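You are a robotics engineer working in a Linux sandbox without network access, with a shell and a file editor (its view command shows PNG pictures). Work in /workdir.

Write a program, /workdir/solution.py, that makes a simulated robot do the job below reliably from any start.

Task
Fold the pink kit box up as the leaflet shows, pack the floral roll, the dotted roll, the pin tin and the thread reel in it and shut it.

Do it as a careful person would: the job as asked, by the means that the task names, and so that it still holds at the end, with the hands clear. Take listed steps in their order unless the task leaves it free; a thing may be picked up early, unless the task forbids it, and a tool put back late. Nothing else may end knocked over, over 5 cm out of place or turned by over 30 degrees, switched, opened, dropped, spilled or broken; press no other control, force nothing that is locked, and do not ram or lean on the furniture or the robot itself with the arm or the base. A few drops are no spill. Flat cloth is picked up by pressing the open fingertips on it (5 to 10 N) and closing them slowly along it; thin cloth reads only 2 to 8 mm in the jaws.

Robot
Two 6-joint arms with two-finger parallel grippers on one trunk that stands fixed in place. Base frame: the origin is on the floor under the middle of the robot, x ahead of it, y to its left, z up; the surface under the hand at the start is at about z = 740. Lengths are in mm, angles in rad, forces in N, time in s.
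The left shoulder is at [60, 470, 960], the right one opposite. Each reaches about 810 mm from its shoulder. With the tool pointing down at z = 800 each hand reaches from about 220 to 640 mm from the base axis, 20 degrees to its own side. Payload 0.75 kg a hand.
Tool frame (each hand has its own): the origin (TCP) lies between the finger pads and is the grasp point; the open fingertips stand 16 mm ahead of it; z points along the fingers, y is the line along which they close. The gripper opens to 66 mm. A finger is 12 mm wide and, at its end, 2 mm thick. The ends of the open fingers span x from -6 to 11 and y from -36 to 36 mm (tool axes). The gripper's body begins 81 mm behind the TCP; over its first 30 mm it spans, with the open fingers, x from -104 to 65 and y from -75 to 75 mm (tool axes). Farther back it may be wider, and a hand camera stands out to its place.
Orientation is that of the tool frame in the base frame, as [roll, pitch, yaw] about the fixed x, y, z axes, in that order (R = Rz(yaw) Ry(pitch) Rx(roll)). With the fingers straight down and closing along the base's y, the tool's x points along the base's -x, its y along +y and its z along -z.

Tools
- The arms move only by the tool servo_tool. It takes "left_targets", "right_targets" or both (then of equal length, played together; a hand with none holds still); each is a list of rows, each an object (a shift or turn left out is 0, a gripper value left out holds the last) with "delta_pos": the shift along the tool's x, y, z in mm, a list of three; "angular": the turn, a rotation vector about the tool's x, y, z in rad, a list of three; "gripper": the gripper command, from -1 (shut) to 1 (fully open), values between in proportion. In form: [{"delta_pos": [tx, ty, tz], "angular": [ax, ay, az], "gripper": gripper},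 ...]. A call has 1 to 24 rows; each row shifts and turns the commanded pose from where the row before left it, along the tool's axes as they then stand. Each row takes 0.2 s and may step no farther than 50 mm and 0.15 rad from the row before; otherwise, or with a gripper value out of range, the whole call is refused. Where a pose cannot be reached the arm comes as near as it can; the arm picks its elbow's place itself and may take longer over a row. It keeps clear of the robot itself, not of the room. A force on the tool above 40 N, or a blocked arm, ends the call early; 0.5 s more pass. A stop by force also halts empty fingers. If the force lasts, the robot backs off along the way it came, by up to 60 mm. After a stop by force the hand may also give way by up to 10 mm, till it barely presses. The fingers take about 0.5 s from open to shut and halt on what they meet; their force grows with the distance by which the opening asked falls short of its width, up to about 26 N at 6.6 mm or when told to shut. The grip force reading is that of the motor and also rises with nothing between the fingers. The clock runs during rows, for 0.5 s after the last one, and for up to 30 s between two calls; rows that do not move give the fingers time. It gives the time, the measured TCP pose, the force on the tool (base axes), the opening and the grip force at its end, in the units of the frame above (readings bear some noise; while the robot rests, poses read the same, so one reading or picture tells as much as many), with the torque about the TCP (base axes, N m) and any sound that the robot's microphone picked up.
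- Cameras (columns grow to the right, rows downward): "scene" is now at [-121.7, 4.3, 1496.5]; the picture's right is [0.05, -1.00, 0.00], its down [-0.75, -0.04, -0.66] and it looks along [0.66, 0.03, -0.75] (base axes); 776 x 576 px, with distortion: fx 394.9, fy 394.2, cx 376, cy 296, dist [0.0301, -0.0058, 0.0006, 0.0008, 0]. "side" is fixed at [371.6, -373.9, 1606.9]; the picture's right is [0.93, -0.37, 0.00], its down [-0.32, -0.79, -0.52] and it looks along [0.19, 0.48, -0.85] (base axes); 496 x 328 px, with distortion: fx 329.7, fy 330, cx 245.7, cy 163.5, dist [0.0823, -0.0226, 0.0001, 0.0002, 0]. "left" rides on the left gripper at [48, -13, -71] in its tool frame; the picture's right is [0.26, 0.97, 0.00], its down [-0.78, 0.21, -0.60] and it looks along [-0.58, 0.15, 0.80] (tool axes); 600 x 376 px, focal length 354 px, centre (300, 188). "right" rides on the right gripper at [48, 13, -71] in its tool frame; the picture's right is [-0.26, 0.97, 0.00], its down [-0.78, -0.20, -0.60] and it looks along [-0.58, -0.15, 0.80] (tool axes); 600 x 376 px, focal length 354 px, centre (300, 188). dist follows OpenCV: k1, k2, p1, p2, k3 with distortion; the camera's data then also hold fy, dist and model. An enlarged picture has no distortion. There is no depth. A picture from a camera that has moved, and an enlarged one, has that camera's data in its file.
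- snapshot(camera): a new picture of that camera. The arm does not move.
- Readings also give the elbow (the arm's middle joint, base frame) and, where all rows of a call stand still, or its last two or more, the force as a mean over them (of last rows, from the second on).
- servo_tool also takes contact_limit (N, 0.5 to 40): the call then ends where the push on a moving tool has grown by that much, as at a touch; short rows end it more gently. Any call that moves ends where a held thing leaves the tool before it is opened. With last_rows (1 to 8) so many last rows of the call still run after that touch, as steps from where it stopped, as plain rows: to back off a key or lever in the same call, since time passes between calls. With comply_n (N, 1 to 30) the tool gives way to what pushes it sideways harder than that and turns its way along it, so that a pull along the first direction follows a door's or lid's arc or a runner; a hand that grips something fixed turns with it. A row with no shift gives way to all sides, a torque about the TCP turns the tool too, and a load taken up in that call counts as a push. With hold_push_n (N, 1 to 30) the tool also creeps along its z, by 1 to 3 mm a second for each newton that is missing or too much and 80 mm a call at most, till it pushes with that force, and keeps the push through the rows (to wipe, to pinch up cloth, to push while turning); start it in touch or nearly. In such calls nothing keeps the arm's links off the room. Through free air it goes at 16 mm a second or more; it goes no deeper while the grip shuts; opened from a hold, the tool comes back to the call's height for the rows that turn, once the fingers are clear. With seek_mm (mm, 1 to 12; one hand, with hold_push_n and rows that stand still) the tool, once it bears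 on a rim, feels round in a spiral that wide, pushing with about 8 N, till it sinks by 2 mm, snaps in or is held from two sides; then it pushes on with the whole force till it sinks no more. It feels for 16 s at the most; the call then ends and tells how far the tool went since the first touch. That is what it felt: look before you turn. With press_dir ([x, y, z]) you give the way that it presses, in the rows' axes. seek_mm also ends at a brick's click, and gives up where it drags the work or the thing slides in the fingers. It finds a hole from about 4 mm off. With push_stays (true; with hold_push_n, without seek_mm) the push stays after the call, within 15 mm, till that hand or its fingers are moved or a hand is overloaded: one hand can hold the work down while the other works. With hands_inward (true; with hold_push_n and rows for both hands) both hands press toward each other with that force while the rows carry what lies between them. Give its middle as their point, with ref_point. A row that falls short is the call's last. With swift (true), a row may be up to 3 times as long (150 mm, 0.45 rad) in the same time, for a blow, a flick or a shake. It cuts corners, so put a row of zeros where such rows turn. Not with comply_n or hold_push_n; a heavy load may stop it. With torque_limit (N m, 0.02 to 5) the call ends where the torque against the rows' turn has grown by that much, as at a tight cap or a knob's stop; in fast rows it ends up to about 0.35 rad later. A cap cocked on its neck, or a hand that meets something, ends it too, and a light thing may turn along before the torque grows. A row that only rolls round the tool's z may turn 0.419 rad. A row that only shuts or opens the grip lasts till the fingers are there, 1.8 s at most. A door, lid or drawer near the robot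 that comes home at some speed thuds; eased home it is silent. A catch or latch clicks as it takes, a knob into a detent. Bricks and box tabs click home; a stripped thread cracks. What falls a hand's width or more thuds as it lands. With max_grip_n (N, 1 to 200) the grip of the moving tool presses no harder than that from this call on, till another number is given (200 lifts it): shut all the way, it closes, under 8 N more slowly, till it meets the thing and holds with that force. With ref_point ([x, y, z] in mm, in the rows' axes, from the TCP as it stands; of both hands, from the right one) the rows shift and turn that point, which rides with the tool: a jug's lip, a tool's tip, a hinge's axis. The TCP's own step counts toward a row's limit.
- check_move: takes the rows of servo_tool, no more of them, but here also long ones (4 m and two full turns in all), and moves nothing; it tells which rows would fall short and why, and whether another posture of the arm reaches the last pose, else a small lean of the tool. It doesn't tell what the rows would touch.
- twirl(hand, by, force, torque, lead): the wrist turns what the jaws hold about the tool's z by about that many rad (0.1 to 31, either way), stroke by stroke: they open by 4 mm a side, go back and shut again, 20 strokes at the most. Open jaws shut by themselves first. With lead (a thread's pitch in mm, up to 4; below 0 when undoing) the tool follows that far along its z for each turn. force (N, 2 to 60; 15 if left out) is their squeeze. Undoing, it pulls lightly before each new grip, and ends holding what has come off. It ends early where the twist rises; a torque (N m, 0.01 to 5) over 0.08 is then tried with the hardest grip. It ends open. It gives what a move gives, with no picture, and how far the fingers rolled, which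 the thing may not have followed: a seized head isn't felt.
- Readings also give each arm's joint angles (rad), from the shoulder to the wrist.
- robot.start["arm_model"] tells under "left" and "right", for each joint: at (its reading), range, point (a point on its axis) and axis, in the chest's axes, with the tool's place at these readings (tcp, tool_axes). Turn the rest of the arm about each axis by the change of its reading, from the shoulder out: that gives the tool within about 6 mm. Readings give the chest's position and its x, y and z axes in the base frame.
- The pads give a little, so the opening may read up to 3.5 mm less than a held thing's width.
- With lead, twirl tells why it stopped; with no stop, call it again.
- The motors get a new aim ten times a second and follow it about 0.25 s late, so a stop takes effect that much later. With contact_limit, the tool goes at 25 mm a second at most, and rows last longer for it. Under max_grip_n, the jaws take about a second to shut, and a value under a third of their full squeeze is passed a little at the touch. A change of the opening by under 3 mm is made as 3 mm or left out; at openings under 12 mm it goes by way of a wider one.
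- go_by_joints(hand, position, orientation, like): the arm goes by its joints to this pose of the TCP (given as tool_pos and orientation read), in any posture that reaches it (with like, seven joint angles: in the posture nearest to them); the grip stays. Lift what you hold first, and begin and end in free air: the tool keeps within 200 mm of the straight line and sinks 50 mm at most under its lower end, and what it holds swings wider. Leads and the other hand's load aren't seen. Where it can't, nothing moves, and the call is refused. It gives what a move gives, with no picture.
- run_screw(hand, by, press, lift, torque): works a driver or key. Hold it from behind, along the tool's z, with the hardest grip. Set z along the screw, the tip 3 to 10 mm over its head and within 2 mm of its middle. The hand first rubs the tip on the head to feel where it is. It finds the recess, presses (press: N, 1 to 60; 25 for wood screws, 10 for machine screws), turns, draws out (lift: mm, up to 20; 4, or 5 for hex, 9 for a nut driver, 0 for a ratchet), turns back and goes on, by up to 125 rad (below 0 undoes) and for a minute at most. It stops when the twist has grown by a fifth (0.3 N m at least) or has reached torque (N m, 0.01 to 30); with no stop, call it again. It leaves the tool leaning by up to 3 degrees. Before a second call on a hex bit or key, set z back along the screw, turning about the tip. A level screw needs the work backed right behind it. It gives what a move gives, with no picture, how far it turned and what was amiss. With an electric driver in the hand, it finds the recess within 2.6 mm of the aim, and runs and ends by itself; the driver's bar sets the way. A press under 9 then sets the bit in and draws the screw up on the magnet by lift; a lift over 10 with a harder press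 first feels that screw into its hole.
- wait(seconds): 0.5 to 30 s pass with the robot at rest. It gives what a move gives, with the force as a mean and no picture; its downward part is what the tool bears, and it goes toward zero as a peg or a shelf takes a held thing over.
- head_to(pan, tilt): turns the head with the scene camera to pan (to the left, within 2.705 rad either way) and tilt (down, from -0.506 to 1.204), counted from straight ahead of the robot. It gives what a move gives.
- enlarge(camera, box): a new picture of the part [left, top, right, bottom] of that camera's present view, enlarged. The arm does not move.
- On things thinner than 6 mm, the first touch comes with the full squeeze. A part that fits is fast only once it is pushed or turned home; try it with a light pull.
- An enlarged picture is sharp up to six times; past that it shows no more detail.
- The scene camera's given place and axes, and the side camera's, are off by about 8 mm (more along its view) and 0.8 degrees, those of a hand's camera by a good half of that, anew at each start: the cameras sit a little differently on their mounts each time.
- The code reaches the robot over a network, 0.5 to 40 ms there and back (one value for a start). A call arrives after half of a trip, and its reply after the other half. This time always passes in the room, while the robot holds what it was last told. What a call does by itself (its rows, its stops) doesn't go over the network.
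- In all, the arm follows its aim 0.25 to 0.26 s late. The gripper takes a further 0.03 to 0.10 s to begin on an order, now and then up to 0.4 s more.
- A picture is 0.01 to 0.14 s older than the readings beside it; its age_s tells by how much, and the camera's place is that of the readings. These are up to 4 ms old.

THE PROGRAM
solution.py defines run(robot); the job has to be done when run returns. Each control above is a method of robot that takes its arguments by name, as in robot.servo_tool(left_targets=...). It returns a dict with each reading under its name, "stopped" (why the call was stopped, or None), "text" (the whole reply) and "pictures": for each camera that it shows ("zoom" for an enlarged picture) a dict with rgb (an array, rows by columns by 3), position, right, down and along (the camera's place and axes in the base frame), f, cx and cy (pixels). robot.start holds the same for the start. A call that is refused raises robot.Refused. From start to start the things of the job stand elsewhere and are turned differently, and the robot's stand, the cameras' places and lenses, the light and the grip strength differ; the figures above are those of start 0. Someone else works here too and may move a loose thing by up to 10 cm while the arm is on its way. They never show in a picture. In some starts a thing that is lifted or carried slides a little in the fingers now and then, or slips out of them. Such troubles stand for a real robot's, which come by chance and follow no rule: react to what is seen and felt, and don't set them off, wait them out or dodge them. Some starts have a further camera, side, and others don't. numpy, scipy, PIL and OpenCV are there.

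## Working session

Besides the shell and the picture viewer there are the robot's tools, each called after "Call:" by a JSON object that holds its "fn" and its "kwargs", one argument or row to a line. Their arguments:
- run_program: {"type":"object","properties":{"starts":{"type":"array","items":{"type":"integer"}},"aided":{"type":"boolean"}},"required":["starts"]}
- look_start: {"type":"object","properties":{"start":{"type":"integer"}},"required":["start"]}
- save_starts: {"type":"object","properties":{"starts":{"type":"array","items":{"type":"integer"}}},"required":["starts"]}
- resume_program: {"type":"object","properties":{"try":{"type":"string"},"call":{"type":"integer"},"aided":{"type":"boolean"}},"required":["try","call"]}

Start 0 reads:
clock: 0.0
left_tool_pos: [415.6, 221.6, 997.6]
left_orientation: [3.128, -0.019, 3.138]
left_force: [-0.4, -1.5, 0.2]
left_ft_torque: [0.0, 0.0, 0.01]
left_opening: 66.1
left_gripper_force: 0.0
left_joint angles: [0.611, 0.281, 0.0, 1.405, 0.0, 1.48, 0.606]
left_elbow: [175.0, 390.0, 1232.1]
right_tool_pos: [321.9, -144.8, 998.8]
right_orientation: [-3.126, -0.014, -3.137]
right_force: [-0.8, 0.4, 0.1]
right_ft_torque: [0.05, 0.01, -0.02]
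right_opening: 66.1
right_gripper_force: 0.2
right_joint angles: [0.892, 0.223, 0.0, 1.484, 0.002, 1.457, 0.885]
right_elbow: [138.1, -373.1, 1238.9]
chest position: [0.1, -0.0, 960.3]
chest axes: [[1.0, 0.0, 0.0], [0.0, 1.0, 0.0], [0.0, 0.0, 1.0]]
head pan, tilt: [0.051, 0.845]
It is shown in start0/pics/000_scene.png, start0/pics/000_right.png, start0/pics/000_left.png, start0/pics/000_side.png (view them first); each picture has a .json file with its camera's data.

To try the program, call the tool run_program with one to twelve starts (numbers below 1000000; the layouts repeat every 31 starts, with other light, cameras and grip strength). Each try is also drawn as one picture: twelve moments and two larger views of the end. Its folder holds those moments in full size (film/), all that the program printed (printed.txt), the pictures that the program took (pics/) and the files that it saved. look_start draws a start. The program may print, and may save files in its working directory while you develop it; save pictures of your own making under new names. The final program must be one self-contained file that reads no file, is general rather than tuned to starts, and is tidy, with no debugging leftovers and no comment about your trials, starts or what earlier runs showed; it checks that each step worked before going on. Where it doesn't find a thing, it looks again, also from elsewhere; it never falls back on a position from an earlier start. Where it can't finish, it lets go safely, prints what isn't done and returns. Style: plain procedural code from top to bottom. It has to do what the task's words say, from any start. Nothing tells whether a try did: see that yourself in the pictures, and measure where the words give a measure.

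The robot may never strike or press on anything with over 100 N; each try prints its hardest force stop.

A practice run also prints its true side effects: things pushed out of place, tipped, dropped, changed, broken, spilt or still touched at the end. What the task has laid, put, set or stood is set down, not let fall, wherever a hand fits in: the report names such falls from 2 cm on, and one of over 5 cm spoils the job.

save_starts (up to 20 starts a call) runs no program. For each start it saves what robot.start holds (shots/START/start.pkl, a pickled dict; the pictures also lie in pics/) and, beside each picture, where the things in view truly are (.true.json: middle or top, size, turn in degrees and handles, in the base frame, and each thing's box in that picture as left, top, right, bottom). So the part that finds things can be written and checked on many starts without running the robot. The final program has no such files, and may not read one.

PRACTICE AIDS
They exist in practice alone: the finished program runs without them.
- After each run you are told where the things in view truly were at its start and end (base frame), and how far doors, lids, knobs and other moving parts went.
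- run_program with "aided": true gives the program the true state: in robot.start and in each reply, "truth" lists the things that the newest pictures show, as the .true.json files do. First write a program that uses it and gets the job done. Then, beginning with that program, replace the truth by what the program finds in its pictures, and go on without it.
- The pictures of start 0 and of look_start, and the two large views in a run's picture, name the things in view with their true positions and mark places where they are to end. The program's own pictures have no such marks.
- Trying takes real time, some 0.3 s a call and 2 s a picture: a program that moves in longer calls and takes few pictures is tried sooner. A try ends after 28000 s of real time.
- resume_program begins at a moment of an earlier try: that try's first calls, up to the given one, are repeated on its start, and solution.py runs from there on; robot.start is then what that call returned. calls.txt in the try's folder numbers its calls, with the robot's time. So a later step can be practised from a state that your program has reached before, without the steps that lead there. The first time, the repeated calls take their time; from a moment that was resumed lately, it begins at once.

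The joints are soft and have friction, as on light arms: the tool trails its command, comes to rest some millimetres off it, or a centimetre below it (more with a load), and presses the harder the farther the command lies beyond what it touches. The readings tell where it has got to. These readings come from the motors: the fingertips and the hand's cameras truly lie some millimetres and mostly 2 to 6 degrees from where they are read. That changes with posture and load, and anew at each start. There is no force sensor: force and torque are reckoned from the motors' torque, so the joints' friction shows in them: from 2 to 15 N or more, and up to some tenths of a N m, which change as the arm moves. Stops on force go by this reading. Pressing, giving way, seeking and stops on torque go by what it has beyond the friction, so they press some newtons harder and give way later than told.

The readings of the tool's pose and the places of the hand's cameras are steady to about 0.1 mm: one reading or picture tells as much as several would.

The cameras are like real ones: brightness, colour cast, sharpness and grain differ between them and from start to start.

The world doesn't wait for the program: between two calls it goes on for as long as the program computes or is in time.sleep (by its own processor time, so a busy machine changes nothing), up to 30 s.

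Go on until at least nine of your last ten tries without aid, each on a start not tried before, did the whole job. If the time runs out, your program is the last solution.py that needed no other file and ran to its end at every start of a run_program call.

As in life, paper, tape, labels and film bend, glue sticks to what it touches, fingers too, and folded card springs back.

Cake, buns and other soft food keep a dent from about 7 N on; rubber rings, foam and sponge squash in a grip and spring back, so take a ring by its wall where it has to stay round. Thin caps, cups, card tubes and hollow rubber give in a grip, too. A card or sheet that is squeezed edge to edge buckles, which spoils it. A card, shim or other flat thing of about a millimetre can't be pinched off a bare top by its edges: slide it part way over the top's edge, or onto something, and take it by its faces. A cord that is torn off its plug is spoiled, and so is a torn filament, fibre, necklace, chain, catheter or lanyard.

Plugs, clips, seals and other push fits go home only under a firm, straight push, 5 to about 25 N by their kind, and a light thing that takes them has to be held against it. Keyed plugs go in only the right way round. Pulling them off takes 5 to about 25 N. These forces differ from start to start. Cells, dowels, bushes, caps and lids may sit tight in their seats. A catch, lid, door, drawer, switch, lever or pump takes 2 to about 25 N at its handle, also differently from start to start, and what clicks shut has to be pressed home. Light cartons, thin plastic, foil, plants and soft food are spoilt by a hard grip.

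```bash
cd /workdir; ls -laR . | head -50; cat start0/pics/*.json; nproc; free -g; python3 -c "import numpy, scipy, cv2, sys; print(numpy.__version__, scipy.__version__, cv2.__version__, sys.version)"
```

```text
.:
total 16
drwxr-xr-x  4 agent agent 4096 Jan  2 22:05 .
drwxr-xr-x 22 root  root  4096 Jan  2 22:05 ..
drwxr-xr-x  2 agent agent 4096 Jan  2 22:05 pics
drwxr-xr-x  3 agent agent 4096 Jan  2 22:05 start0

./pics:
total 8
drwxr-xr-x 2 agent agent 4096 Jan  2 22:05 .
drwxr-xr-x 4 agent agent 4096 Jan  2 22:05 ..

./start0:
total 12
drwxr-xr-x 3 agent agent 4096 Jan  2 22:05 .
drwxr-xr-x 4 agent agent 4096 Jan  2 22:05 ..
drwxr-xr-x 2 agent agent 4096 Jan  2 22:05 pics

./start0/pics:
total 1288
drwxr-xr-x 2 agent agent   4096 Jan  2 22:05 .
drwxr-xr-x 3 agent agent   4096 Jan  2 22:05 ..
-rw-r--r-- 1 agent agent    195 Jan  1  1970 000_left.json
-rw-r--r-- 1 agent agent 255275 Jan  1  1970 000_left.png
-rw-r--r-- 1 agent agent    199 Jan  1  1970 000_right.json
-rw-r--r-- 1 agent agent 220052 Jan  1  1970 000_right.png
-rw-r--r-- 1 agent agent    272 Jan  1  1970 000_scene.json
-rw-r--r-- 1 agent agent 586056 Jan  1  1970 000_scene.png
-rw-r--r-- 1 agent agent    274 Jan  1  1970 000_side.json
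-rw-r--r-- 1 agent agent 222255 Jan  1  1970 000_side.png
{"position": [368.6, 207.9, 1069.4], "right": [-0.253, 0.9674, 0.0178], "down": [0.7881, 0.1954, 0.5837], "along": [0.5611, 0.1617, -0.8118], "f": 354.0, "cx": 300.0, "cy": 188.0, "age_s": 0.043}{"position": [275.7, -130.4, 1070.0], "right": [0.2497, 0.9681, -0.0204], "down": [0.7859, -0.1904, 0.5883], "along": [0.5657, -0.1629, -0.8084], "f": 354.0, "cx": 300.0, "cy": 188.0, "age_s": 0.036}{"position": [-121.7, 4.3, 1496.5], "right": [0.0506, -0.9987, 0.0], "down": [-0.7463, -0.0378, -0.6645], "along": [0.6636, 0.0336, -0.7473], "f": 394.9, "cx": 376.0, "cy": 296.0, "fy": 394.2, "dist": [0.0301, -0.0058, 0.0006, 0.0008, 0], "model": "radial", "age_s": 0.03}{"position": [371.6, -373.9, 1606.9], "right": [0.9277, -0.3732, 0.0], "down": [-0.3186, -0.792, -0.5209], "along": [0.1944, 0.4832, -0.8536], "f": 329.7, "cx": 245.7, "cy": 163.5, "fy": 330.0, "dist": [0.0823, -0.0226, 0.0001, 0.0002, 0], "model": "radial", "age_s": 0.043}2
               total        used        free      shared  buff/cache   available
Mem:               3           0           3           0           0           3
Swap:              0           0           0
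2.3.5 1.16.1 4.12.0 3.13.15 (main, Aug  5 2026, 12:25:43) [GCC 15.3.0]
```

View /workdir/start0/pics/000_scene.png

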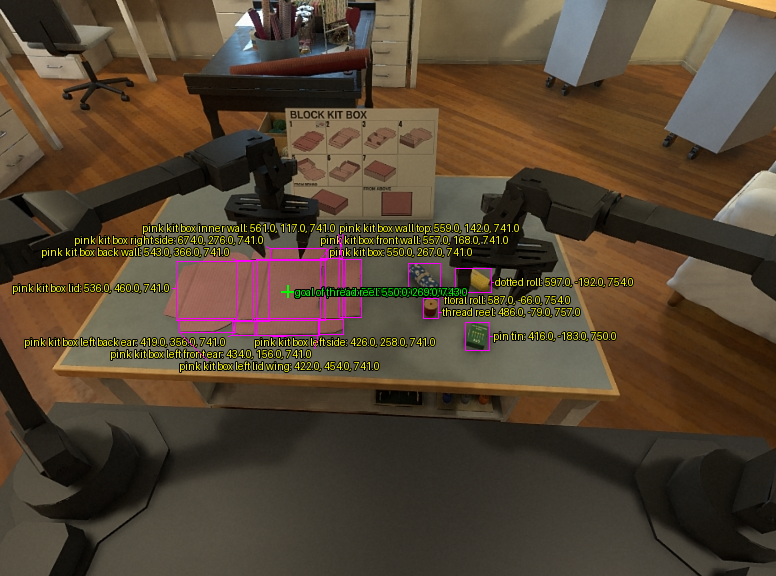

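View /workdir/start0/pics/000_right.png

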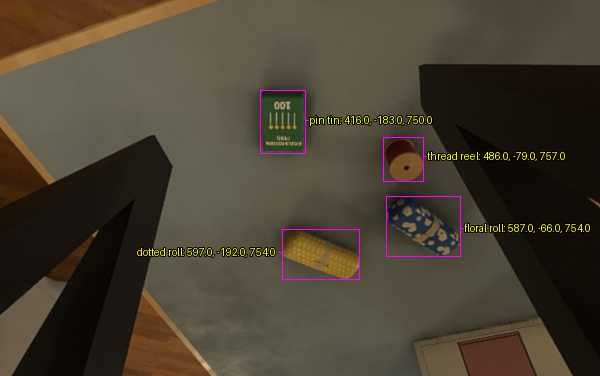

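View /workdir/start0/pics/000_left.png

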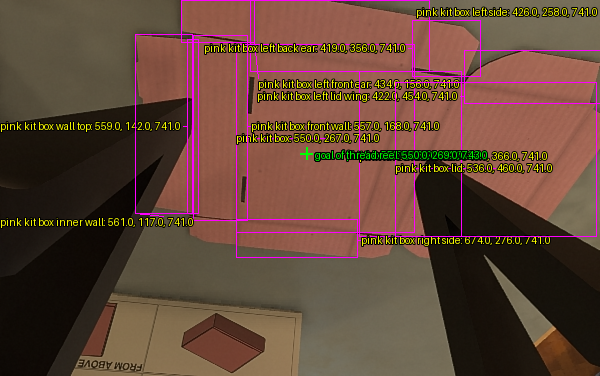

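View /workdir/start0/pics/000_side.png

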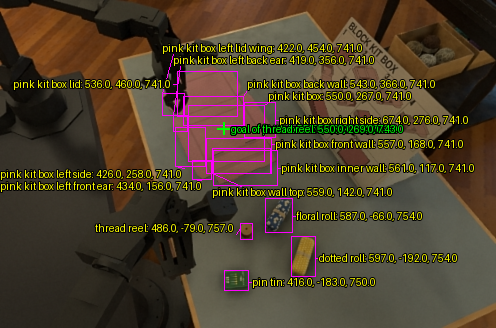

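Call:
{"fn": "save_starts", "kwargs": {
  "starts": [0,1,2,3,4,5,6,7,8,9,10,11,12,13,14,15,16,17,18,19]
}}

```text
shots/0: start.pkl, pics/000_scene.true.json, pics/000_right.true.json, pics/000_left.true.json, pics/000_side.true.json
shots/1: start.pkl, pics/000_scene.true.json, pics/000_right.true.json, pics/000_left.true.json, pics/000_side.true.json
shots/2: start.pkl, pics/000_scene.true.json, pics/000_right.true.json, pics/000_left.true.json, pics/000_side.true.json
shots/3: start.pkl, pics/000_scene.true.json, pics/000_right.true.json, pics/000_left.true.json, pics/000_side.true.json
shots/4: start.pkl, pics/000_scene.true.json, pics/000_right.true.json, pics/000_left.true.json, pics/000_side.true.json
shots/5: start.pkl, pics/000_scene.true.json, pics/000_right.true.json, pics/000_left.true.json, pics/000_side.true.json
shots/6: start.pkl, pics/000_scene.true.json, pics/000_right.true.json, pics/000_left.true.json, pics/000_side.true.json
shots/7: start.pkl, pics/000_scene.true.json, pics/000_right.true.json, pics/000_left.true.json, pics/000_side.true.json
shots/8: start.pkl, pics/000_scene.true.json, pics/000_right.true.json, pics/000_left.true.json, pics/000_side.true.json
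shots/9: start.pkl, pics/000_scene.true.json, pics/000_right.true.json, pics/000_left.true.json, pics/000_side.true.json
shots/10: start.pkl, pics/000_scene.true.json, pics/000_right.true.json, pics/000_left.true.json, pics/000_side.true.json
shots/11: start.pkl, pics/000_scene.true.json, pics/000_right.true.json, pics/000_left.true.json, pics/000_side.true.json
shots/12: start.pkl, pics/000_scene.true.json, pics/000_right.true.json, pics/000_left.true.json, pics/000_side.true.json
shots/13: start.pkl, pics/000_scene.true.json, pics/000_right.true.json, pics/000_left.true.json, pics/000_side.true.json
shots/14: start.pkl, pics/000_scene.true.json, pics/000_right.true.json, pics/000_left.true.json, pics/000_side.true.json
shots/15: start.pkl, pics/000_scene.true.json, pics/000_right.true.json, pics/000_left.true.json, pics/000_side.true.json
shots/16: start.pkl, pics/000_scene.true.json, pics/000_right.true.json, pics/000_left.true.json, pics/000_side.true.json
shots/17: start.pkl, pics/000_scene.true.json, pics/000_right.true.json, pics/000_left.true.json, pics/000_side.true.json
shots/18: start.pkl, pics/000_scene.true.json, pics/000_right.true.json, pics/000_left.true.json, pics/000_side.true.json
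shots/19: start.pkl, pics/000_scene.true.json, pics/000_right.true.json, pics/000_left.true.json, pics/000_side.true.json
```

Call:
{"fn": "save_starts", "kwargs": {
  "starts": [20,21,22,23,24,25,26,27,28,29,30]
}}

```text
shots/20: start.pkl, pics/000_scene.true.json, pics/000_right.true.json, pics/000_left.true.json, pics/000_side.true.json
shots/21: start.pkl, pics/000_scene.true.json, pics/000_right.true.json, pics/000_left.true.json, pics/000_side.true.json
shots/22: start.pkl, pics/000_scene.true.json, pics/000_right.true.json, pics/000_left.true.json, pics/000_side.true.json
shots/23: start.pkl, pics/000_scene.true.json, pics/000_right.true.json, pics/000_left.true.json, pics/000_side.true.json
shots/24: start.pkl, pics/000_scene.true.json, pics/000_right.true.json, pics/000_left.true.json, pics/000_side.true.json
shots/25: start.pkl, pics/000_scene.true.json, pics/000_right.true.json, pics/000_left.true.json, pics/000_side.true.json
shots/26: start.pkl, pics/000_scene.true.json, pics/000_right.true.json, pics/000_left.true.json, pics/000_side.true.json
shots/27: start.pkl, pics/000_scene.true.json, pics/000_right.true.json, pics/000_left.true.json, pics/000_side.true.json
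shots/28: start.pkl, pics/000_scene.true.json, pics/000_right.true.json, pics/000_left.true.json, pics/000_side.true.json
shots/29: start.pkl, pics/000_scene.true.json, pics/000_right.true.json, pics/000_left.true.json, pics/000_side.true.json
shots/30: start.pkl, pics/000_scene.true.json, pics/000_right.true.json, pics/000_left.true.json, pics/000_side.true.json
```

```bash
cd /workdir; ls -R shots/0; cat shots/0/pics/000_scene.true.json; echo; python3 -c "
import pickle
d=pickle.load(open('shots/0/start.pkl','rb'))
for k,v in d.items():
    if k=='pictures':
        for c,p in v.items(): print(c,{a:(b if a!='rgb' else b.shape) for a,b in p.items()})
    else: print(k,':',v)
"
```

```text
shots/0:
pics
start.pkl

shots/0/pics:
000_left.json
000_left.png
000_left.true.json
000_right.json
000_right.png
000_right.true.json
000_scene.json
000_scene.png
000_scene.true.json
000_side.json
000_side.png
000_side.true.json
{"time_s": 0.0, "things": [{"name": "pink kit box", "centre": [550.0, 267.0, 741.0], "size": [203.0, 153.0, 3.0], "yaw": 4.0, "tilt": 0, "foot_top_z": [740.0, 743.0], "box": [256, 259, 325, 320]}, {"name": "floral roll", "centre": [587.0, -66.0, 754.0], "size": [36.0, 100.0, 28.0], "yaw": -55.0, "tilt": 0, "foot_top_z": [740.0, 768.0], "box": [408, 263, 440, 294]}, {"name": "pink kit box inside", "top": [550.0, 269.0, 743.0], "size": [176.0, 116.0], "yaw": 4.0}, {"name": "dotted roll", "centre": [597.0, -192.0, 754.0], "size": [36.0, 100.0, 28.0], "yaw": -45.0, "tilt": 0, "foot_top_z": [740.0, 768.0], "box": [455, 268, 491, 292]}, {"name": "pin tin", "centre": [416.0, -183.0, 750.0], "size": [40.0, 58.0, 20.0], "yaw": -107.0, "tilt": 0, "foot_top_z": [740.0, 760.0], "box": [465, 322, 489, 350]}, {"name": "thread reel", "centre": [486.0, -79.0, 757.0], "size":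 [32.0, 32.0, 34.0], "yaw": -180.0, "tilt": 0, "foot_top_z": [740.0, 774.0], "box": [423, 298, 438, 318]}, {"name": "pink kit box left side", "centre": [426.0, 258.0, 741.0], "moves": "turns", "axis": [-0.07, 1.0, 0.0], "pivot": [449.0, 259.0, 741.0], "now": 0.0, "shut_open": [90.0, 0.0], "box": [254, 318, 319, 335]}, {"name": "pink kit box left front ear", "centre": [434.0, 156.0, 741.0], "handles": [[445.0, 135.0, 741.0]], "moves": "turns", "axis": [-1.0, -0.07, 0.0], "pivot": [431.0, 185.0, 741.0], "now": -0.0, "shut_open": [90.0, 0.0], "box": [318, 319, 343, 334]}, {"name": "pink kit box left back ear", "centre": [419.0, 356.0, 741.0], "handles": [[427.0, 376.0, 741.0]], "moves": "turns", "axis": [1.0, 0.07, 0.0], "pivot": [420.0, 331.0, 741.0], "now": 0.0, "shut_open": [90.0, 0.0], "box": [232, 321, 257, 335]}, {"name": "pink kit box front wall", "centre": [557.0, 168.0, 741.0], "moves": "turns", "axis": [-1.0, -0.07, 0.0], "pivot": [556.0, 190.0, 741.0], "now": -0.0, "shut_open": [90.0, 0.0], "box": [320, 258, 342, 319]}, {"name": "pink kit box wall top", "centre": [559.0, 142.0, 741.0], "moves": "turns", "axis": [-1.0, -0.07, 0.0], "pivot": [559.0, 146.0, 741.0], "now": -0.0, "shut_open": [90.0, 0.0], "box": [339, 259, 345, 317]}, {"name": "pink kit box inner wall", "centre": [561.0, 117.0, 741.0], "handles": [[562.0, 103.0, 741.0]], "moves": "turns", "axis": [-1.0, -0.07, 0.0], "pivot": [559.0, 139.0, 741.0], "now": 0.0, "shut_open": [90.0, 0.0], "box": [342, 259, 361, 317]}, {"name": "pink kit box back wall", "centre": [543.0, 366.0, 741.0], "moves": "turns", "axis": [1.0, 0.07, 0.0], "pivot": [544.0, 343.0, 741.0], "now": -0.0, "shut_open": [90.0, 0.0], "box": [236, 260, 269, 321]}, {"name": "pink kit box left lid wing", "centre": [422.0, 454.0, 741.0], "handles":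 [[409.0, 463.0, 741.0]], "moves": "turns", "axis": [-0.07, 1.0, 0.0], "pivot": [439.0, 453.0, 741.0], "now": 0.0, "shut_open": [90.0, 0.0], "box": [179, 318, 235, 332]}, {"name": "pink kit box right side", "centre": [674.0, 276.0, 741.0], "moves": "turns", "axis": [0.07, -1.0, 0.0], "pivot": [651.0, 274.0, 741.0], "now": 0.0, "shut_open": [90.0, 0.0], "box": [270, 248, 326, 260]}, {"name": "pink kit box lid", "centre": [536.0, 460.0, 741.0], "moves": "turns", "axis": [1.0, 0.07, 0.0], "pivot": [541.0, 388.0, 741.0], "now": 0.0, "shut_open": [90.0, 0.0], "box": [176, 261, 252, 320]}]}
stopped : None
text : clock: 0.0
left_tool_pos: [415.6, 221.6, 997.6]
left_orientation: [3.128, -0.019, 3.138]
left_force: [-0.4, -1.5, 0.2]
left_ft_torque: [0.0, 0.0, 0.01]
left_opening: 66.1
left_gripper_force: 0.0
left_joint angles: [0.611, 0.281, 0.0, 1.405, 0.0, 1.48, 0.606]
left_elbow: [175.0, 390.0, 1232.1]
right_tool_pos: [321.9, -144.8, 998.8]
right_orientation: [-3.126, -0.014, -3.137]
right_force: [-0.8, 0.4, 0.1]
right_ft_torque: [0.05, 0.01, -0.02]
right_opening: 66.1
right_gripper_force: 0.2
right_joint angles: [0.892, 0.223, 0.0, 1.484, 0.002, 1.457, 0.885]
right_elbow: [138.1, -373.1, 1238.9]
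chest position: [0.1, -0.0, 960.3]
chest axes: [[1.0, 0.0, 0.0], [0.0, 1.0, 0.0], [0.0, 0.0, 1.0]]
head pan, tilt: [0.051, 0.845]
clock : 0.0
left_tool_pos : [415.6, 221.6, 997.6]
left_orientation : [3.128, -0.019, 3.138]
left_force : [-0.4, -1.5, 0.2]
left_ft_torque : [0.0, 0.0, 0.01]
left_opening : 66.1
left_gripper_force : 0.0
left_joint angles : [0.611, 0.281, 0.0, 1.405, 0.0, 1.48, 0.606]
left_elbow : [175.0, 390.0, 1232.1]
right_tool_pos : [321.9, -144.8, 998.8]
right_orientation : [-3.126, -0.014, -3.137]
right_force : [-0.8, 0.4, 0.1]
right_ft_torque : [0.05, 0.01, -0.02]
right_opening : 66.1
right_gripper_force : 0.2
right_joint angles : [0.892, 0.223, 0.0, 1.484, 0.002, 1.457, 0.885]
right_elbow : [138.1, -373.1, 1238.9]
chest position : [0.1, -0.0, 960.3]
chest axes : [[1.0, 0.0, 0.0], [0.0, 1.0, 0.0], [0.0, 0.0, 1.0]]
head pan, tilt : [0.051, 0.845]
scene {'position': array([-121.7,    4.3, 1496.5]), 'right': array([ 0.0506, -0.9987,  0.    ]), 'down': array([-0.7463, -0.0378, -0.6645]), 'along': array([ 0.6636,  0.0336, -0.7473]), 'f': 394.9, 'cx': 376.0, 'cy': 296.0, 'fy': 394.2, 'dist': array([ 0.0301, -0.0058,  0.0006,  0.0008,  0.    ]), 'model': 'radial', 'age_s': 0.03, 'rgb': (576, 776, 3)}
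right {'position': array([ 275.7, -130.4, 1070. ]), 'right': array([ 0.2497,  0.9681, -0.0204]), 'down': array([ 0.7859, -0.1904,  0.5883]), 'along': array([ 0.5657, -0.1629, -0.8084]), 'f': 354.0, 'cx': 300.0, 'cy': 188.0, 'age_s': 0.036, 'rgb': (376, 600, 3)}
left {'position': array([ 368.6,  207.9, 1069.4]), 'right': array([-0.253 ,  0.9674,  0.0178]), 'down': array([0.7881, 0.1954, 0.5837]), 'along': array([ 0.5611,  0.1617, -0.8118]), 'f': 354.0, 'cx': 300.0, 'cy': 188.0, 'age_s': 0.043, 'rgb': (376, 600, 3)}
side {'position': array([ 371.6, -373.9, 1606.9]), 'right': array([ 0.9277, -0.3732,  0.    ]), 'down': array([-0.3186, -0.792 , -0.5209]), 'along': array([ 0.1944,  0.4832, -0.8536]), 'f': 329.7, 'cx': 245.7, 'cy': 163.5, 'fy': 330.0, 'dist': array([ 0.0823, -0.0226,  0.0001,  0.0002,  0.    ]), 'model': 'radial', 'age_s': 0.043, 'rgb': (328, 496, 3)}
arm_model : {'left': {'at': [0.60999, 0.28117, 0.0, 1.40412, -0.00017, 1.48004, 0.60598], 'range': [[-3.05433, 3.05433], [-1.81514, 1.22173], [0.0, 0.0], [0.03491, 3.10669], [-3.05433, 3.05433], [-1.8326, 2.19911], [-3.05433, 3.05433]], 'point': [[60.0, 470.0, -48.1], [60.0, 470.0, 0.0], [60.0, 470.0, 0.0], [175.1, 389.5, 271.7], [338.0, 275.7, 248.8], [419.4, 218.8, 237.4], [417.4, 220.2, 132.7]], 'axis': [[0.0, 0.0, -1.0], [0.5729, 0.8196, 0.0], [0.0, 0.0, 0.0], [0.5729, 0.8196, 0.0], [-0.8143, 0.5691, 0.1144], [0.5729, 0.8196, 0.0002], [0.0195, -0.0138, 0.9997]], 'slides': [False, False, False, False, False, False, False], 'tcp': [415.6, 221.6, 37.7], 'tool_axes': [[-0.9998, 0.003, 0.0188], [0.0033, 0.9999, 0.0138], [-0.0187, 0.0138, -0.9997]]}, 'right': {'at': [0.89256, 0.22393, 0.0, 1.48318, 0.00087, 1.45648, 0.88558], 'range': [[-3.05433, 3.05433], [-1.81514, 1.22173], [0.0, 0.0], [0.03491, 3.10669], [-3.05433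, 3.05433], [-1.8326, 2.19911], [-3.05433, 3.05433]], 'point': [[60.0, -470.0, -48.0], [60.0, -470.0, 0.0], [60.0, -470.0, 0.0], [138.2, -372.9, 279.3], [262.5, -218.6, 252.1], [324.7, -141.5, 238.6], [323.2, -143.2, 133.8]], 'axis': [[0.0, 0.0, 1.0], [-0.7787, 0.6274, 0.0], [0.0, 0.0, 0.0], [-0.7787, 0.6274, 0.0], [0.6216, 0.7715, -0.1358], [-0.7786, 0.6275, 0.0009], [-0.0144, -0.0165, -0.9998]], 'slides': [False, False, False, False, False, False, False], 'tcp': [321.9, -144.8, 38.9], 'tool_axes': [[-0.9999, -0.006, 0.0138], [-0.0063, 0.9998, -0.0164], [-0.0137, -0.0165, -0.9998]]}}
```

```bash
cd /workdir; cat > summ.py <<'EOF'
import json,pickle,glob,numpy as np
for s in range(31):
    th={}
    for f in glob.glob(f'shots/{s}/pics/*.true.json'):
        for t in json.load(open(f))['things']: th[t['name']]=t
    d=pickle.load(open(f'shots/{s}/start.pkl','rb'))
    b=th['pink kit box']
    print(s,'box',b['centre'],b['size'],b['yaw'],'|',' '.join(f"{n.split()[0]}:{[int(x) for x in th[n]['centre']]},{int(th[n]['yaw'])}" for n in ['floral roll','dotted roll','pin tin','thread reel'] if n in th), len(th), d['chest position'], list(d['pictures']))
    if s in (0,1,2,3): print({n:th[n]['size'] for n in th if 'size' in th[n]})
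allnames=set()
for f in glob.glob('shots/*/pics/*.true.json'):
    for t in json.load(open(f))['things']: allnames.add(t['name'])
print(allnames)
EOF
python3 summ.py
python3 -c "
import cv2,numpy as np
ims=[cv2.resize(cv2.imread(f'shots/{s}/pics/000_scene.png'),(517,384),interpolation=cv2.INTER_AREA) for s in range(12)]
cv2.imwrite('m.png',np.vstack([np.hstack(ims[i*3:i*3+3]) for i in range(4)]))
"
```

```text
0 box [550.0, 267.0, 741.0] [203.0, 153.0, 3.0] 4.0 | floral:[587, -66, 754],-55 dotted:[597, -192, 754],-45 pin:[416, -183, 750],-107 thread:[486, -79, 757],-180 16 [0.1, -0.0, 960.3] ['scene', 'right', 'left', 'side']
{'pink kit box': [203.0, 153.0, 3.0], 'floral roll': [36.0, 100.0, 28.0], 'pink kit box inside': [176.0, 116.0], 'dotted roll': [36.0, 100.0, 28.0], 'pin tin': [40.0, 58.0, 20.0], 'thread reel': [32.0, 32.0, 34.0]}
1 box [367.0, 251.0, 741.0] [203.0, 153.0, 3.0] -10.0 | floral:[446, -67, 754],-73 dotted:[370, -201, 754],104 pin:[260, -169, 750],-126 thread:[338, -105, 757],168 16 [0.1, 0.3, 960.1] ['scene', 'right', 'left', 'side']
{'pink kit box': [203.0, 153.0, 3.0], 'floral roll': [36.0, 100.0, 28.0], 'pink kit box inside': [176.0, 116.0], 'dotted roll': [36.0, 100.0, 28.0], 'pin tin': [40.0, 58.0, 20.0], 'thread reel': [32.0, 32.0, 34.0]}
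2 box [394.0, 224.0, 741.0] [203.0, 153.0, 3.0] -71.0 | floral:[510, -2, 754],-66 dotted:[464, -139, 754],97 pin:[331, -125, 750],-96 thread:[316, -40, 757],-166 16 [0.1, -0.1, 959.9] ['scene', 'right', 'left', 'side']
{'pink kit box': [203.0, 153.0, 3.0], 'floral roll': [36.0, 100.0, 28.0], 'pink kit box inside': [176.0, 116.0], 'dotted roll': [36.0, 100.0, 28.0], 'pin tin': [40.0, 58.0, 20.0], 'thread reel': [32.0, 32.0, 34.0]}
3 box [360.0, 323.0, 741.0] [203.0, 153.0, 3.0] 35.0 | floral:[445, -17, 754],-75 dotted:[451, -133, 754],59 pin:[262, -133, 750],-83 thread:[307, -38, 757],-148 16 [-0.1, -0.0, 960.1] ['scene', 'right', 'left', 'side']
{'pink kit box': [203.0, 153.0, 3.0], 'floral roll': [36.0, 100.0, 28.0], 'pink kit box inside': [176.0, 116.0], 'dotted roll': [36.0, 100.0, 28.0], 'pin tin': [40.0, 58.0, 20.0], 'thread reel': [32.0, 32.0, 34.0]}
4 box [506.0, 218.0, 741.0] [203.0, 153.0, 3.0] 0.0 | floral:[567, -110, 754],72 dotted:[536, -186, 754],96 pin:[434, -146, 750],-99 thread:[371, -64, 757],-149 16 [0.3, 0.1, 960.1] ['scene', 'right', 'left', 'side']
5 box [313.0, 300.0, 741.0] [203.0, 153.0, 3.0] -81.0 | floral:[422, 34, 754],33 dotted:[392, -101, 754],8 pin:[288, -53, 750],-113 thread:[277, 33, 757],-157 16 [-0.1, 0.0, 960.0] ['scene', 'right', 'left', 'side']
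6 box [337.0, 288.0, 741.0] [203.0, 153.0, 3.0] -66.0 | floral:[377, 52, 754],144 dotted:[492, -29, 754],-15 pin:[269, -93, 750],-95 thread:[270, 18, 757],170 16 [0.2, -0.1, 960.0] ['scene', 'right', 'left', 'side']
7 box [537.0, 308.0, 741.0] [203.0, 153.0, 3.0] -23.0 | floral:[563, 17, 754],86 dotted:[606, -72, 754],-69 pin:[454, -50, 750],-114 thread:[446, 27, 757],-173 13 [0.0, -0.2, 960.0] ['scene', 'right', 'left', 'side']
8 box [320.0, 413.0, 741.0] [203.0, 153.0, 3.0] 18.0 | floral:[435, 94, 754],66 dotted:[485, -51, 754],-147 pin:[325, -7, 750],-87 thread:[321, 75, 757],166 16 [-0.1, -0.2, 960.0] ['scene', 'right', 'left', 'side']
9 box [508.0, 176.0, 741.0] [203.0, 153.0, 3.0] 8.0 | floral:[560, -101, 754],-148 dotted:[489, -249, 754],28 pin:[390, -250, 750],-112 thread:[392, -118, 757],177 14 [-0.1, -0.2, 959.9] ['scene', 'right', 'left', 'side']
10 box [435.0, 302.0, 741.0] [203.0, 153.0, 3.0] -14.0 | floral:[483, 47, 754],-84 dotted:[530, -42, 754],-56 pin:[329, -100, 750],-71 thread:[360, -1, 757],-174 16 [-0.0, 0.1, 959.9] ['scene', 'right', 'left', 'side']
11 box [376.0, 364.0, 741.0] [203.0, 153.0, 3.0] -57.0 | floral:[481, 45, 754],134 dotted:[496, -62, 754],-81 pin:[331, -64, 750],-93 thread:[384, 36, 757],166 16 [0.0, 0.1, 959.9] ['scene', 'right', 'left', 'side']
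12 box [446.0, 244.0, 741.0] [203.0, 153.0, 3.0] 41.0 | floral:[453, -50, 754],-172 dotted:[500, -195, 754],-12 pin:[316, -161, 750],-93 thread:[369, -98, 757],-139 16 [0.0, 0.0, 960.1] ['scene', 'right', 'left', 'side']
13 box [369.0, 365.0, 741.0] [203.0, 153.0, 3.0] 26.0 | floral:[374, 53, 754],-21 dotted:[494, -83, 754],122 pin:[319, -97, 750],-84 thread:[296, 2, 757],-148 16 [0.0, -0.1, 960.0] ['scene', 'right', 'left', 'side']
14 box [453.0, 217.0, 741.0] [203.0, 153.0, 3.0] 26.0 | floral:[466, -114, 754],-122 dotted:[519, -252, 754],-66 pin:[310, -195, 750],-103 thread:[372, -101, 757],172 16 [0.0, 0.1, 959.8] ['scene', 'right', 'left', 'side']
15 box [334.0, 178.0, 741.0] [203.0, 153.0, 3.0] 23.0 | floral:[436, -90, 754],105 dotted:[411, -192, 754],-160 pin:[274, -190, 750],-102 thread:[286, -54, 757],-148 16 [-0.1, -0.1, 960.2] ['scene', 'right', 'left', 'side']
16 box [422.0, 283.0, 741.0] [203.0, 153.0, 3.0] 45.0 | floral:[492, 46, 754],80 dotted:[443, -94, 754],2 pin:[296, -82, 750],-90 thread:[335, -6, 757],179 16 [0.2, 0.1, 960.0] ['scene', 'right', 'left', 'side']
17 box [339.0, 295.0, 741.0] [203.0, 153.0, 3.0] -19.0 | floral:[448, 28, 754],-97 dotted:[428, -77, 754],6 pin:[329, -104, 750],-64 thread:[261, -6, 757],-179 16 [0.1, -0.1, 960.0] ['scene', 'right', 'left', 'side']
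18 box [384.0, 213.0, 741.0] [203.0, 153.0, 3.0] 9.0 | floral:[419, -18, 754],-70 dotted:[469, -130, 754],-56 pin:[337, -97, 750],-97 thread:[272, -6, 757],-178 16 [0.0, 0.1, 960.1] ['scene', 'right', 'left', 'side']
19 box [421.0, 248.0, 741.0] [203.0, 153.0, 3.0] 176.0 | floral:[430, -85, 754],-90 dotted:[406, -200, 754],-73 pin:[293, -168, 750],-84 thread:[273, -78, 757],157 16 [0.1, 0.0, 959.9] ['scene', 'right', 'left', 'side']
20 box [461.0, 159.0, 741.0] [203.0, 153.0, 3.0] 21.0 | floral:[464, -100, 754],104 dotted:[496, -190, 754],113 pin:[337, -172, 750],-108 thread:[351, -105, 757],171 16 [0.1, 0.0, 960.2] ['scene', 'right', 'left', 'side']
21 box [330.0, 330.0, 741.0] [203.0, 153.0, 3.0] -93.0 | floral:[461, 79, 754],151 dotted:[428, -51, 754],-93 pin:[298, 6, 750],-91 thread:[276, 87, 757],-153 16 [0.1, 0.2, 959.9] ['scene', 'right', 'left', 'side']
22 box [385.0, 256.0, 741.0] [203.0, 153.0, 3.0] -42.0 | floral:[491, -41, 754],-83 dotted:[450, -130, 754],-140 pin:[322, -108, 750],-99 thread:[324, -22, 757],172 16 [0.2, 0.1, 959.9] ['scene', 'right', 'left', 'side']
23 box [433.0, 218.0, 741.0] [203.0, 153.0, 3.0] -5.0 | floral:[382, -68, 754],-16 dotted:[484, -190, 754],75 pin:[279, -169, 750],-100 thread:[299, -107, 757],174 14 [0.2, 0.0, 960.0] ['scene', 'right', 'left', 'side']
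24 box [453.0, 213.0, 741.0] [203.0, 153.0, 3.0] 21.0 | floral:[535, -123, 754],173 dotted:[524, -224, 754],-102 pin:[334, -192, 750],-83 thread:[376, -117, 757],-141 16 [0.0, 0.1, 960.1] ['scene', 'right', 'left', 'side']
25 box [401.0, 349.0, 741.0] [203.0, 153.0, 3.0] 39.0 | floral:[451, 29, 754],105 dotted:[453, -93, 754],30 pin:[286, -88, 750],-112 thread:[269, 32, 757],-156 16 [-0.1, 0.0, 960.1] ['scene', 'right', 'left', 'side']
26 box [449.0, 350.0, 741.0] [203.0, 153.0, 3.0] -1.0 | floral:[552, 23, 754],-109 dotted:[558, -90, 754],7 pin:[441, -81, 750],-121 thread:[432, 37, 757],174 16 [0.1, 0.1, 959.8] ['scene', 'right', 'left', 'side']
27 box [315.0, 170.0, 741.0] [203.0, 153.0, 3.0] -102.0 | floral:[422, -86, 754],93 dotted:[441, -198, 754],52 pin:[305, -154, 750],-84 thread:[305, -61, 757],176 16 [0.1, 0.0, 959.9] ['scene', 'right', 'left', 'side']
28 box [407.0, 340.0, 741.0] [203.0, 153.0, 3.0] -93.0 | floral:[470, 33, 754],46 dotted:[471, -60, 754],83 pin:[362, -104, 750],-74 thread:[320, -5, 757],-151 16 [0.1, -0.0, 960.0] ['scene', 'right', 'left', 'side']
29 box [396.0, 364.0, 741.0] [203.0, 153.0, 3.0] -167.0 | floral:[475, 19, 754],-80 dotted:[462, -72, 754],-52 pin:[312, -47, 750],-102 thread:[291, 24, 757],-159 16 [0.1, 0.0, 959.9] ['scene', 'right', 'left', 'side']
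30 box [303.0, 237.0, 741.0] [203.0, 153.0, 3.0] -108.0 | floral:[481, -52, 754],36 dotted:[438, -201, 754],-54 pin:[324, -162, 750],-62 thread:[301, -93, 757],-173 16 [-0.1, 0.0, 960.0] ['scene', 'right', 'left', 'side']
{'pink kit box left front ear', 'floral roll', 'pin tin', 'pink kit box inner wall', 'pink kit box right lid wing', 'pink kit box right back ear', 'dotted roll', 'pink kit box front wall', 'pink kit box left back ear', 'pink kit box wall top', 'pink kit box lid', 'thread reel', 'pink kit box left lid wing', 'pink kit box back wall', 'pink kit box', 'pink kit box left side', 'pink kit box lid flap', 'pink kit box right front ear', 'pink kit box right side', 'pink kit box inside'}
```

View /workdir/m.png

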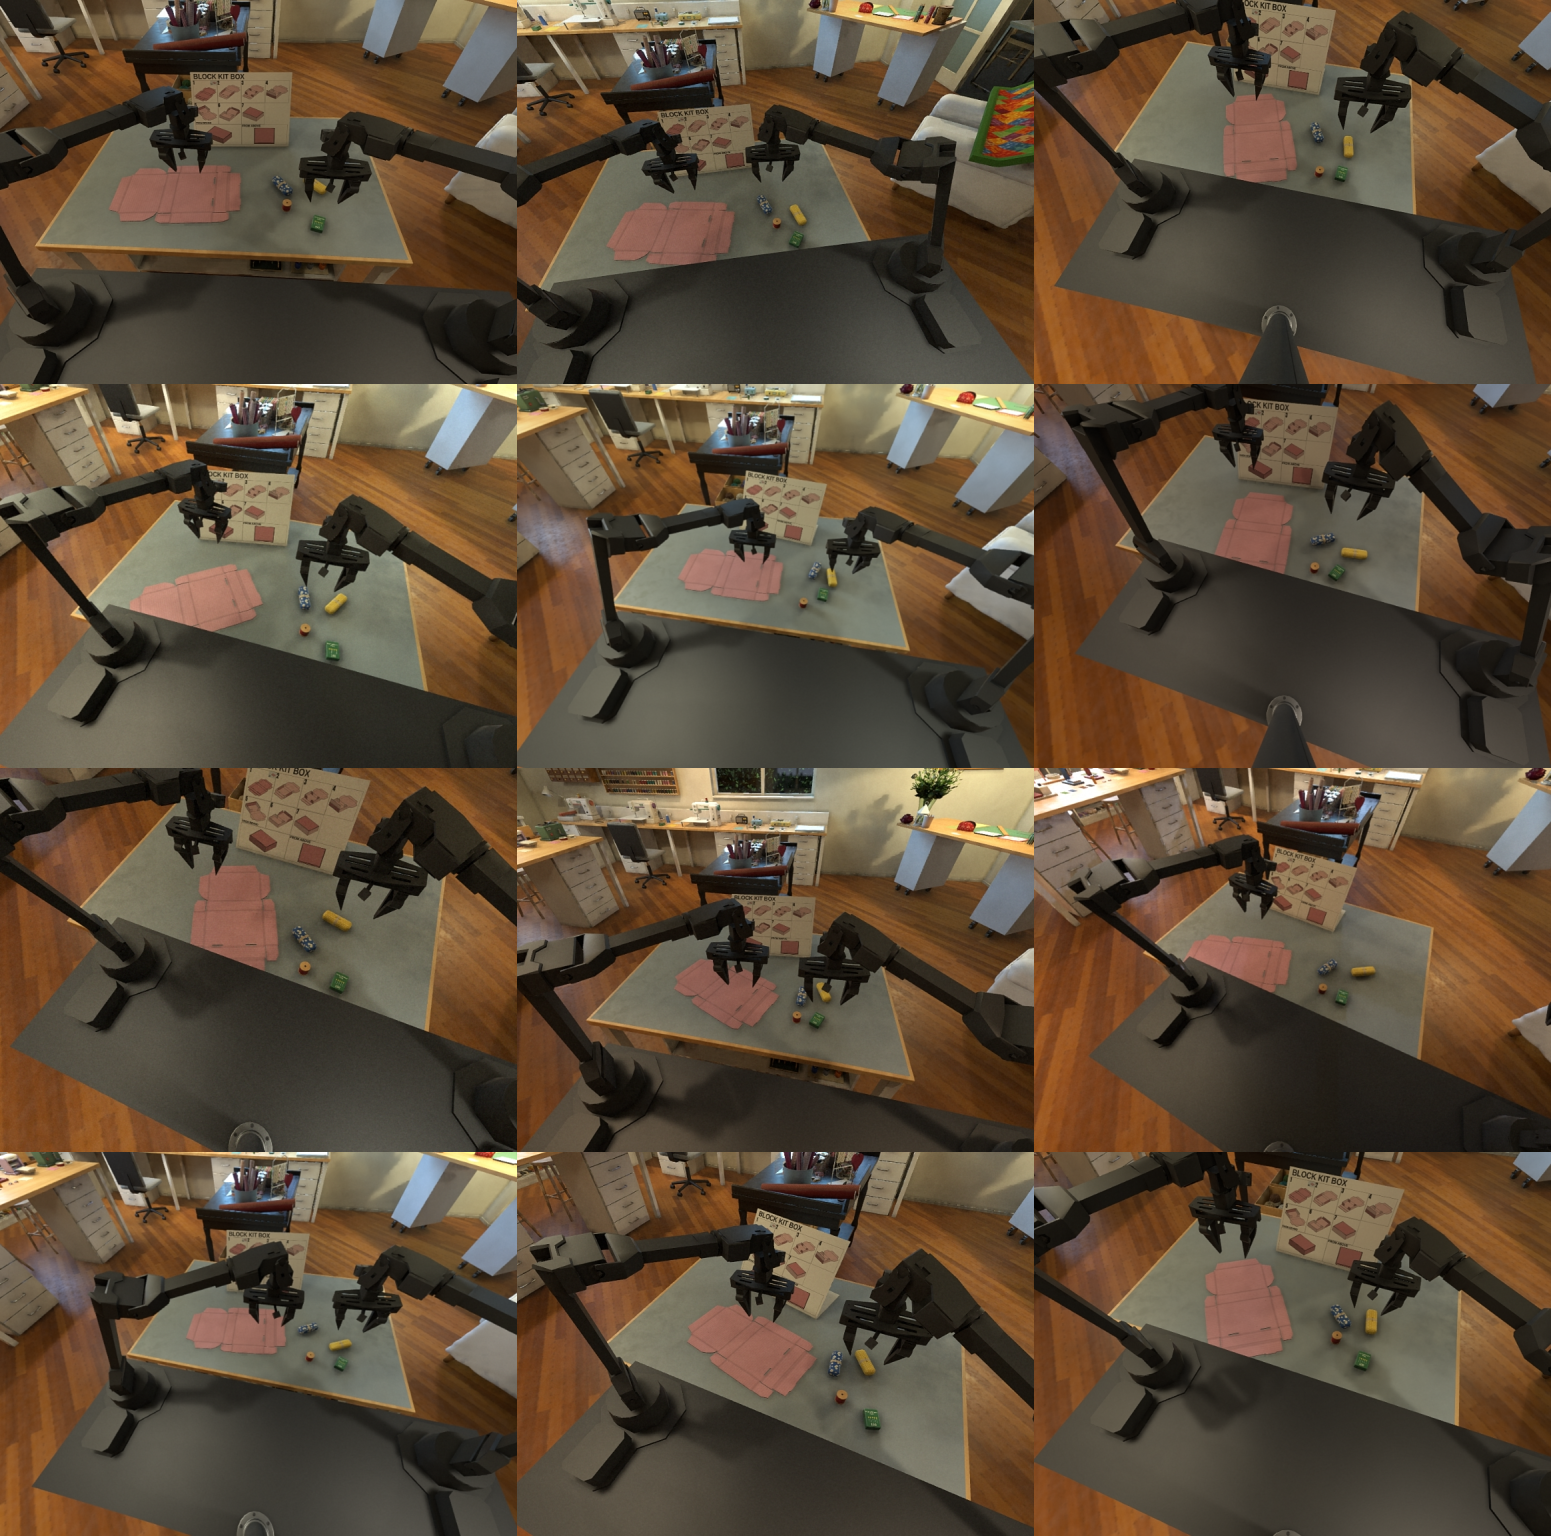

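```bash
cd /workdir; cat > solution.py <<'EOF'
import numpy as np, cv2
def run(robot):
    r=robot.start
    print([k for k in r])
    print(dir(robot))
    rows=[{"delta_pos":[0,40,0]} for _ in range(8)]
    r=robot.servo_tool(left_targets=rows,right_targets=[{"delta_pos":[0,-25,0]} for _ in range(8)])
    print(r['text'], list(r['pictures']))
    r=robot.snapshot(camera='scene')
    for box in ([280,100,445,225],[285,110,365,170],[360,110,440,170],[285,150,365,215],[360,150,440,215],[160,235,370,345]):
        r=robot.enlarge(camera='scene',box=box)
        print(r['text'], {k:v for k,v in r['pictures']['zoom'].items() if k!='rgb'}, r['pictures']['zoom']['rgb'].shape)
    r=robot.enlarge(camera='side',box=[130,40,330,200])
    print(r.get('truth'))
EOF
```

```text
(no output)
```

Call:
{"fn": "run_program", "kwargs": {
  "starts": [0],
  "aided": true
}}

```text
start 0: the program ran to its end; ended at 3 s after 9 calls; force stops 0; side effects: none; picture: runs/003_start0/film.png
truly, at the start (base frame, mm): pink kit box middle [550.0, 267.0, 741.0], turned 4.0 degrees; floral roll middle [587.0, -66.0, 754.0], turned -55.0 degrees; pink kit box inside top [550.0, 269.0, 743.0], turned 4.0 degrees; dotted roll middle [597.0, -192.0, 754.0], turned -45.0 degrees; pin tin middle [416.0, -183.0, 750.0], turned -107.0 degrees; thread reel middle [486.0, -79.0, 757.0], turned -180.0 degrees; pink kit box left side middle [426.0, 258.0, 741.0], turned to 0.0 degrees (shut 90.0, open 0.0); pink kit box left front ear middle [434.0, 156.0, 741.0], turned to -0.0 degrees (shut 90.0, open 0.0); pink kit box left back ear middle [419.0, 356.0, 741.0], turned to 0.0 degrees (shut 90.0, open 0.0); pink kit box front wall middle [557.0, 168.0, 741.0], turned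 to -0.0 degrees (shut 90.0, open 0.0); pink kit box wall top middle [559.0, 142.0, 741.0], turned to -0.0 degrees (shut 90.0, open 0.0); pink kit box inner wall middle [561.0, 117.0, 741.0], turned to 0.0 degrees (shut 90.0, open 0.0); pink kit box back wall middle [543.0, 366.0, 741.0], turned to -0.0 degrees (shut 90.0, open 0.0); pink kit box left lid wing middle [422.0, 454.0, 741.0], turned to 0.0 degrees (shut 90.0, open 0.0); pink kit box right side middle [674.0, 276.0, 741.0], turned to 0.0 degrees (shut 90.0, open 0.0); pink kit box lid middle [536.0, 460.0, 741.0], turned to 0.0 degrees (shut 90.0, open 0.0)
truly, at the end (base frame, mm): pink kit box middle [550.0, 267.0, 741.0], turned 4.0 degrees; floral roll middle [587.0, -66.0, 754.0], turned -55.0 degrees; pink kit box inside top [550.0, 269.0, 743.0], turned 4.0 degrees; dotted roll middle [597.0, -192.0, 754.0], turned -45.0 degrees; pin tin middle [416.0, -183.0, 750.0], turned -107.0 degrees; thread reel middle [486.0, -79.0, 757.0], turned -180.0 degrees; pink kit box left lid wing middle [422.0, 454.0, 741.0], turned to 0.0 degrees (shut 90.0, open 0.0); pink kit box lid flap middle [529.0, 549.0, 741.0], turned to 0.0 degrees (shut 90.0, open 0.0); pink kit box lid middle [536.0, 460.0, 741.0], turned to 0.0 degrees (shut 90.0, open 0.0); pink kit box left back ear middle [419.0, 356.0, 741.0], turned to 0.0 degrees (shut 90.0, open 0.0); pink kit box back wall middle [543.0, 366.0, 741.0], turned to -0.0 degrees (shut 90.0, open 0.0); pink kit box right lid wing middle [650.0, 471.0, 741.0], turned to 0.0 degrees (shut 90.0, open 0.0); pink kit box left side middle [426.0, 258.0, 741.0], turned to 0.0 degrees (shut 90.0, open 0.0); pink kit box right back ear middle [666.0, 374.0, 741.0],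 turned to 0.0 degrees (shut 90.0, open 0.0)
truly, parts that move: pink kit box left side turns from 90 (shut) to 0 (open) degrees: 0 at the start, 0 to 0 on the way, 0 at the end; pink kit box left front ear turns from 90 (shut) to 0 (open) degrees: -0 at the start, -0 to -0 on the way, -0 at the end; pink kit box left back ear turns from 90 (shut) to 0 (open) degrees: 0 at the start, 0 to 0 on the way, 0 at the end; pink kit box front wall turns from 90 (shut) to 0 (open) degrees: -0 at the start, -0 to -0 on the way, -0 at the end; pink kit box wall top turns from 90 (shut) to 0 (open) degrees: -0 at the start, -0 to -0 on the way, -0 at the end; pink kit box inner wall turns from 90 (shut) to 0 (open) degrees: 0 at the start, 0 to 0 on the way, 0 at the end; pink kit box back wall turns from 90 (shut) to 0 (open) degrees: -0 at the start, -0 to -0 on the way, -0 at the end; pink kit box left lid wing turns from 90 (shut) to 0 (open) degrees: 0 at the start, 0 to 0 on the way, 0 at the end
.9, 'age_s': 0.024} (577, 776, 3)
[{'name': 'pink kit box', 'centre': [550.0, 267.0, 741.0], 'size': [203.0, 153.0, 3.0], 'yaw': 4.0, 'tilt': 0, 'foot_top_z': [740.0, 743.0]}, {'name': 'floral roll', 'centre': [587.0, -66.0, 754.0], 'size': [36.0, 100.0, 28.0], 'yaw': -55.0, 'tilt': 0, 'foot_top_z': [740.0, 768.0]}, {'name': 'pink kit box inside', 'top': [550.0, 269.0, 743.0], 'size': [176.0, 116.0], 'yaw': 4.0}, {'name': 'dotted roll', 'centre': [597.0, -192.0, 754.0], 'size': [36.0, 100.0, 28.0], 'yaw': -45.0, 'tilt': 0, 'foot_top_z': [740.0, 768.0]}, {'name': 'pin tin', 'centre': [416.0, -183.0, 750.0], 'size': [40.0, 58.0, 20.0], 'yaw': -107.0, 'tilt': 0, 'foot_top_z': [740.0, 760.0]}, {'name': 'thread reel', 'centre': [486.0, -79.0, 757.0], 'size': [32.0, 32.0, 34.0], 'yaw':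 -180.0, 'tilt': 0, 'foot_top_z': [740.0, 774.0]}, {'name': 'pink kit box left lid wing', 'centre': [422.0, 454.0, 741.0], 'handles': [[409.0, 463.0, 741.0]], 'moves': 'turns', 'axis': [-0.07, 1.0, 0.0], 'pivot': [439.0, 453.0, 741.0], 'now': 0.0, 'shut_open': [90.0, 0.0]}, {'name': 'pink kit box lid flap', 'centre': [529.0, 549.0, 741.0], 'handles': [[529.0, 560.0, 741.0]], 'moves': 'turns', 'axis': [1.0, 0.07, 0.0], 'pivot': [531.0, 531.0, 741.0], 'now': 0.0, 'shut_open': [90.0, 0.0]}, {'name': 'pink kit box lid', 'centre': [536.0, 460.0, 741.0], 'moves': 'turns', 'axis': [1.0, 0.07, 0.0], 'pivot': [541.0, 388.0, 741.0], 'now': 0.0, 'shut_open': [90.0, 0.0]}, {'name': 'pink kit box left back ear', 'centre': [419.0, 356.0, 741.0], 'handles': [[427.0, 376.0, 741.0]], 'moves': 'turns', 'axis': [1.0, 0.07, 0.0], 'pivot': [420.0, 331.0, 741.0], 'now': 0.0, 'shut_open': [90.0, 0.0]}, {'name': 'pink kit box back wall', 'centre': [543.0, 366.0, 741.0], 'moves': 'turns', 'axis': [1.0, 0.07, 0.0], 'pivot': [544.0, 343.0, 741.0], 'now': -0.0, 'shut_open': [90.0, 0.0]}, {'name': 'pink kit box right lid wing', 'centre': [650.0, 471.0, 741.0], 'handles': [[661.0, 482.0, 741.0]], 'moves': 'turns', 'axis': [0.07, -1.0, 0.0], 'pivot': [633.0, 467.0, 741.0], 'now': 0.0, 'shut_open': [90.0, 0.0]}, {'name': 'pink kit box left side', 'centre': [426.0, 258.0, 741.0], 'moves': 'turns', 'axis': [-0.07, 1.0, 0.0], 'pivot': [449.0, 259.0, 741.0], 'now': 0.0, 'shut_open': [90.0, 0.0]}, {'name': 'pink kit box right back ear', 'centre': [666.0, 374.0, 741.0], 'handles': [[661.0, 393.0, 741.0]], 'moves': 'turns', 'axis': [1.0, 0.07, 0.0], 'pivot': [669.0, 349.0, 741.0], 'now': 0.0, 'shut_open': [90.0, 0.0]}]
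```

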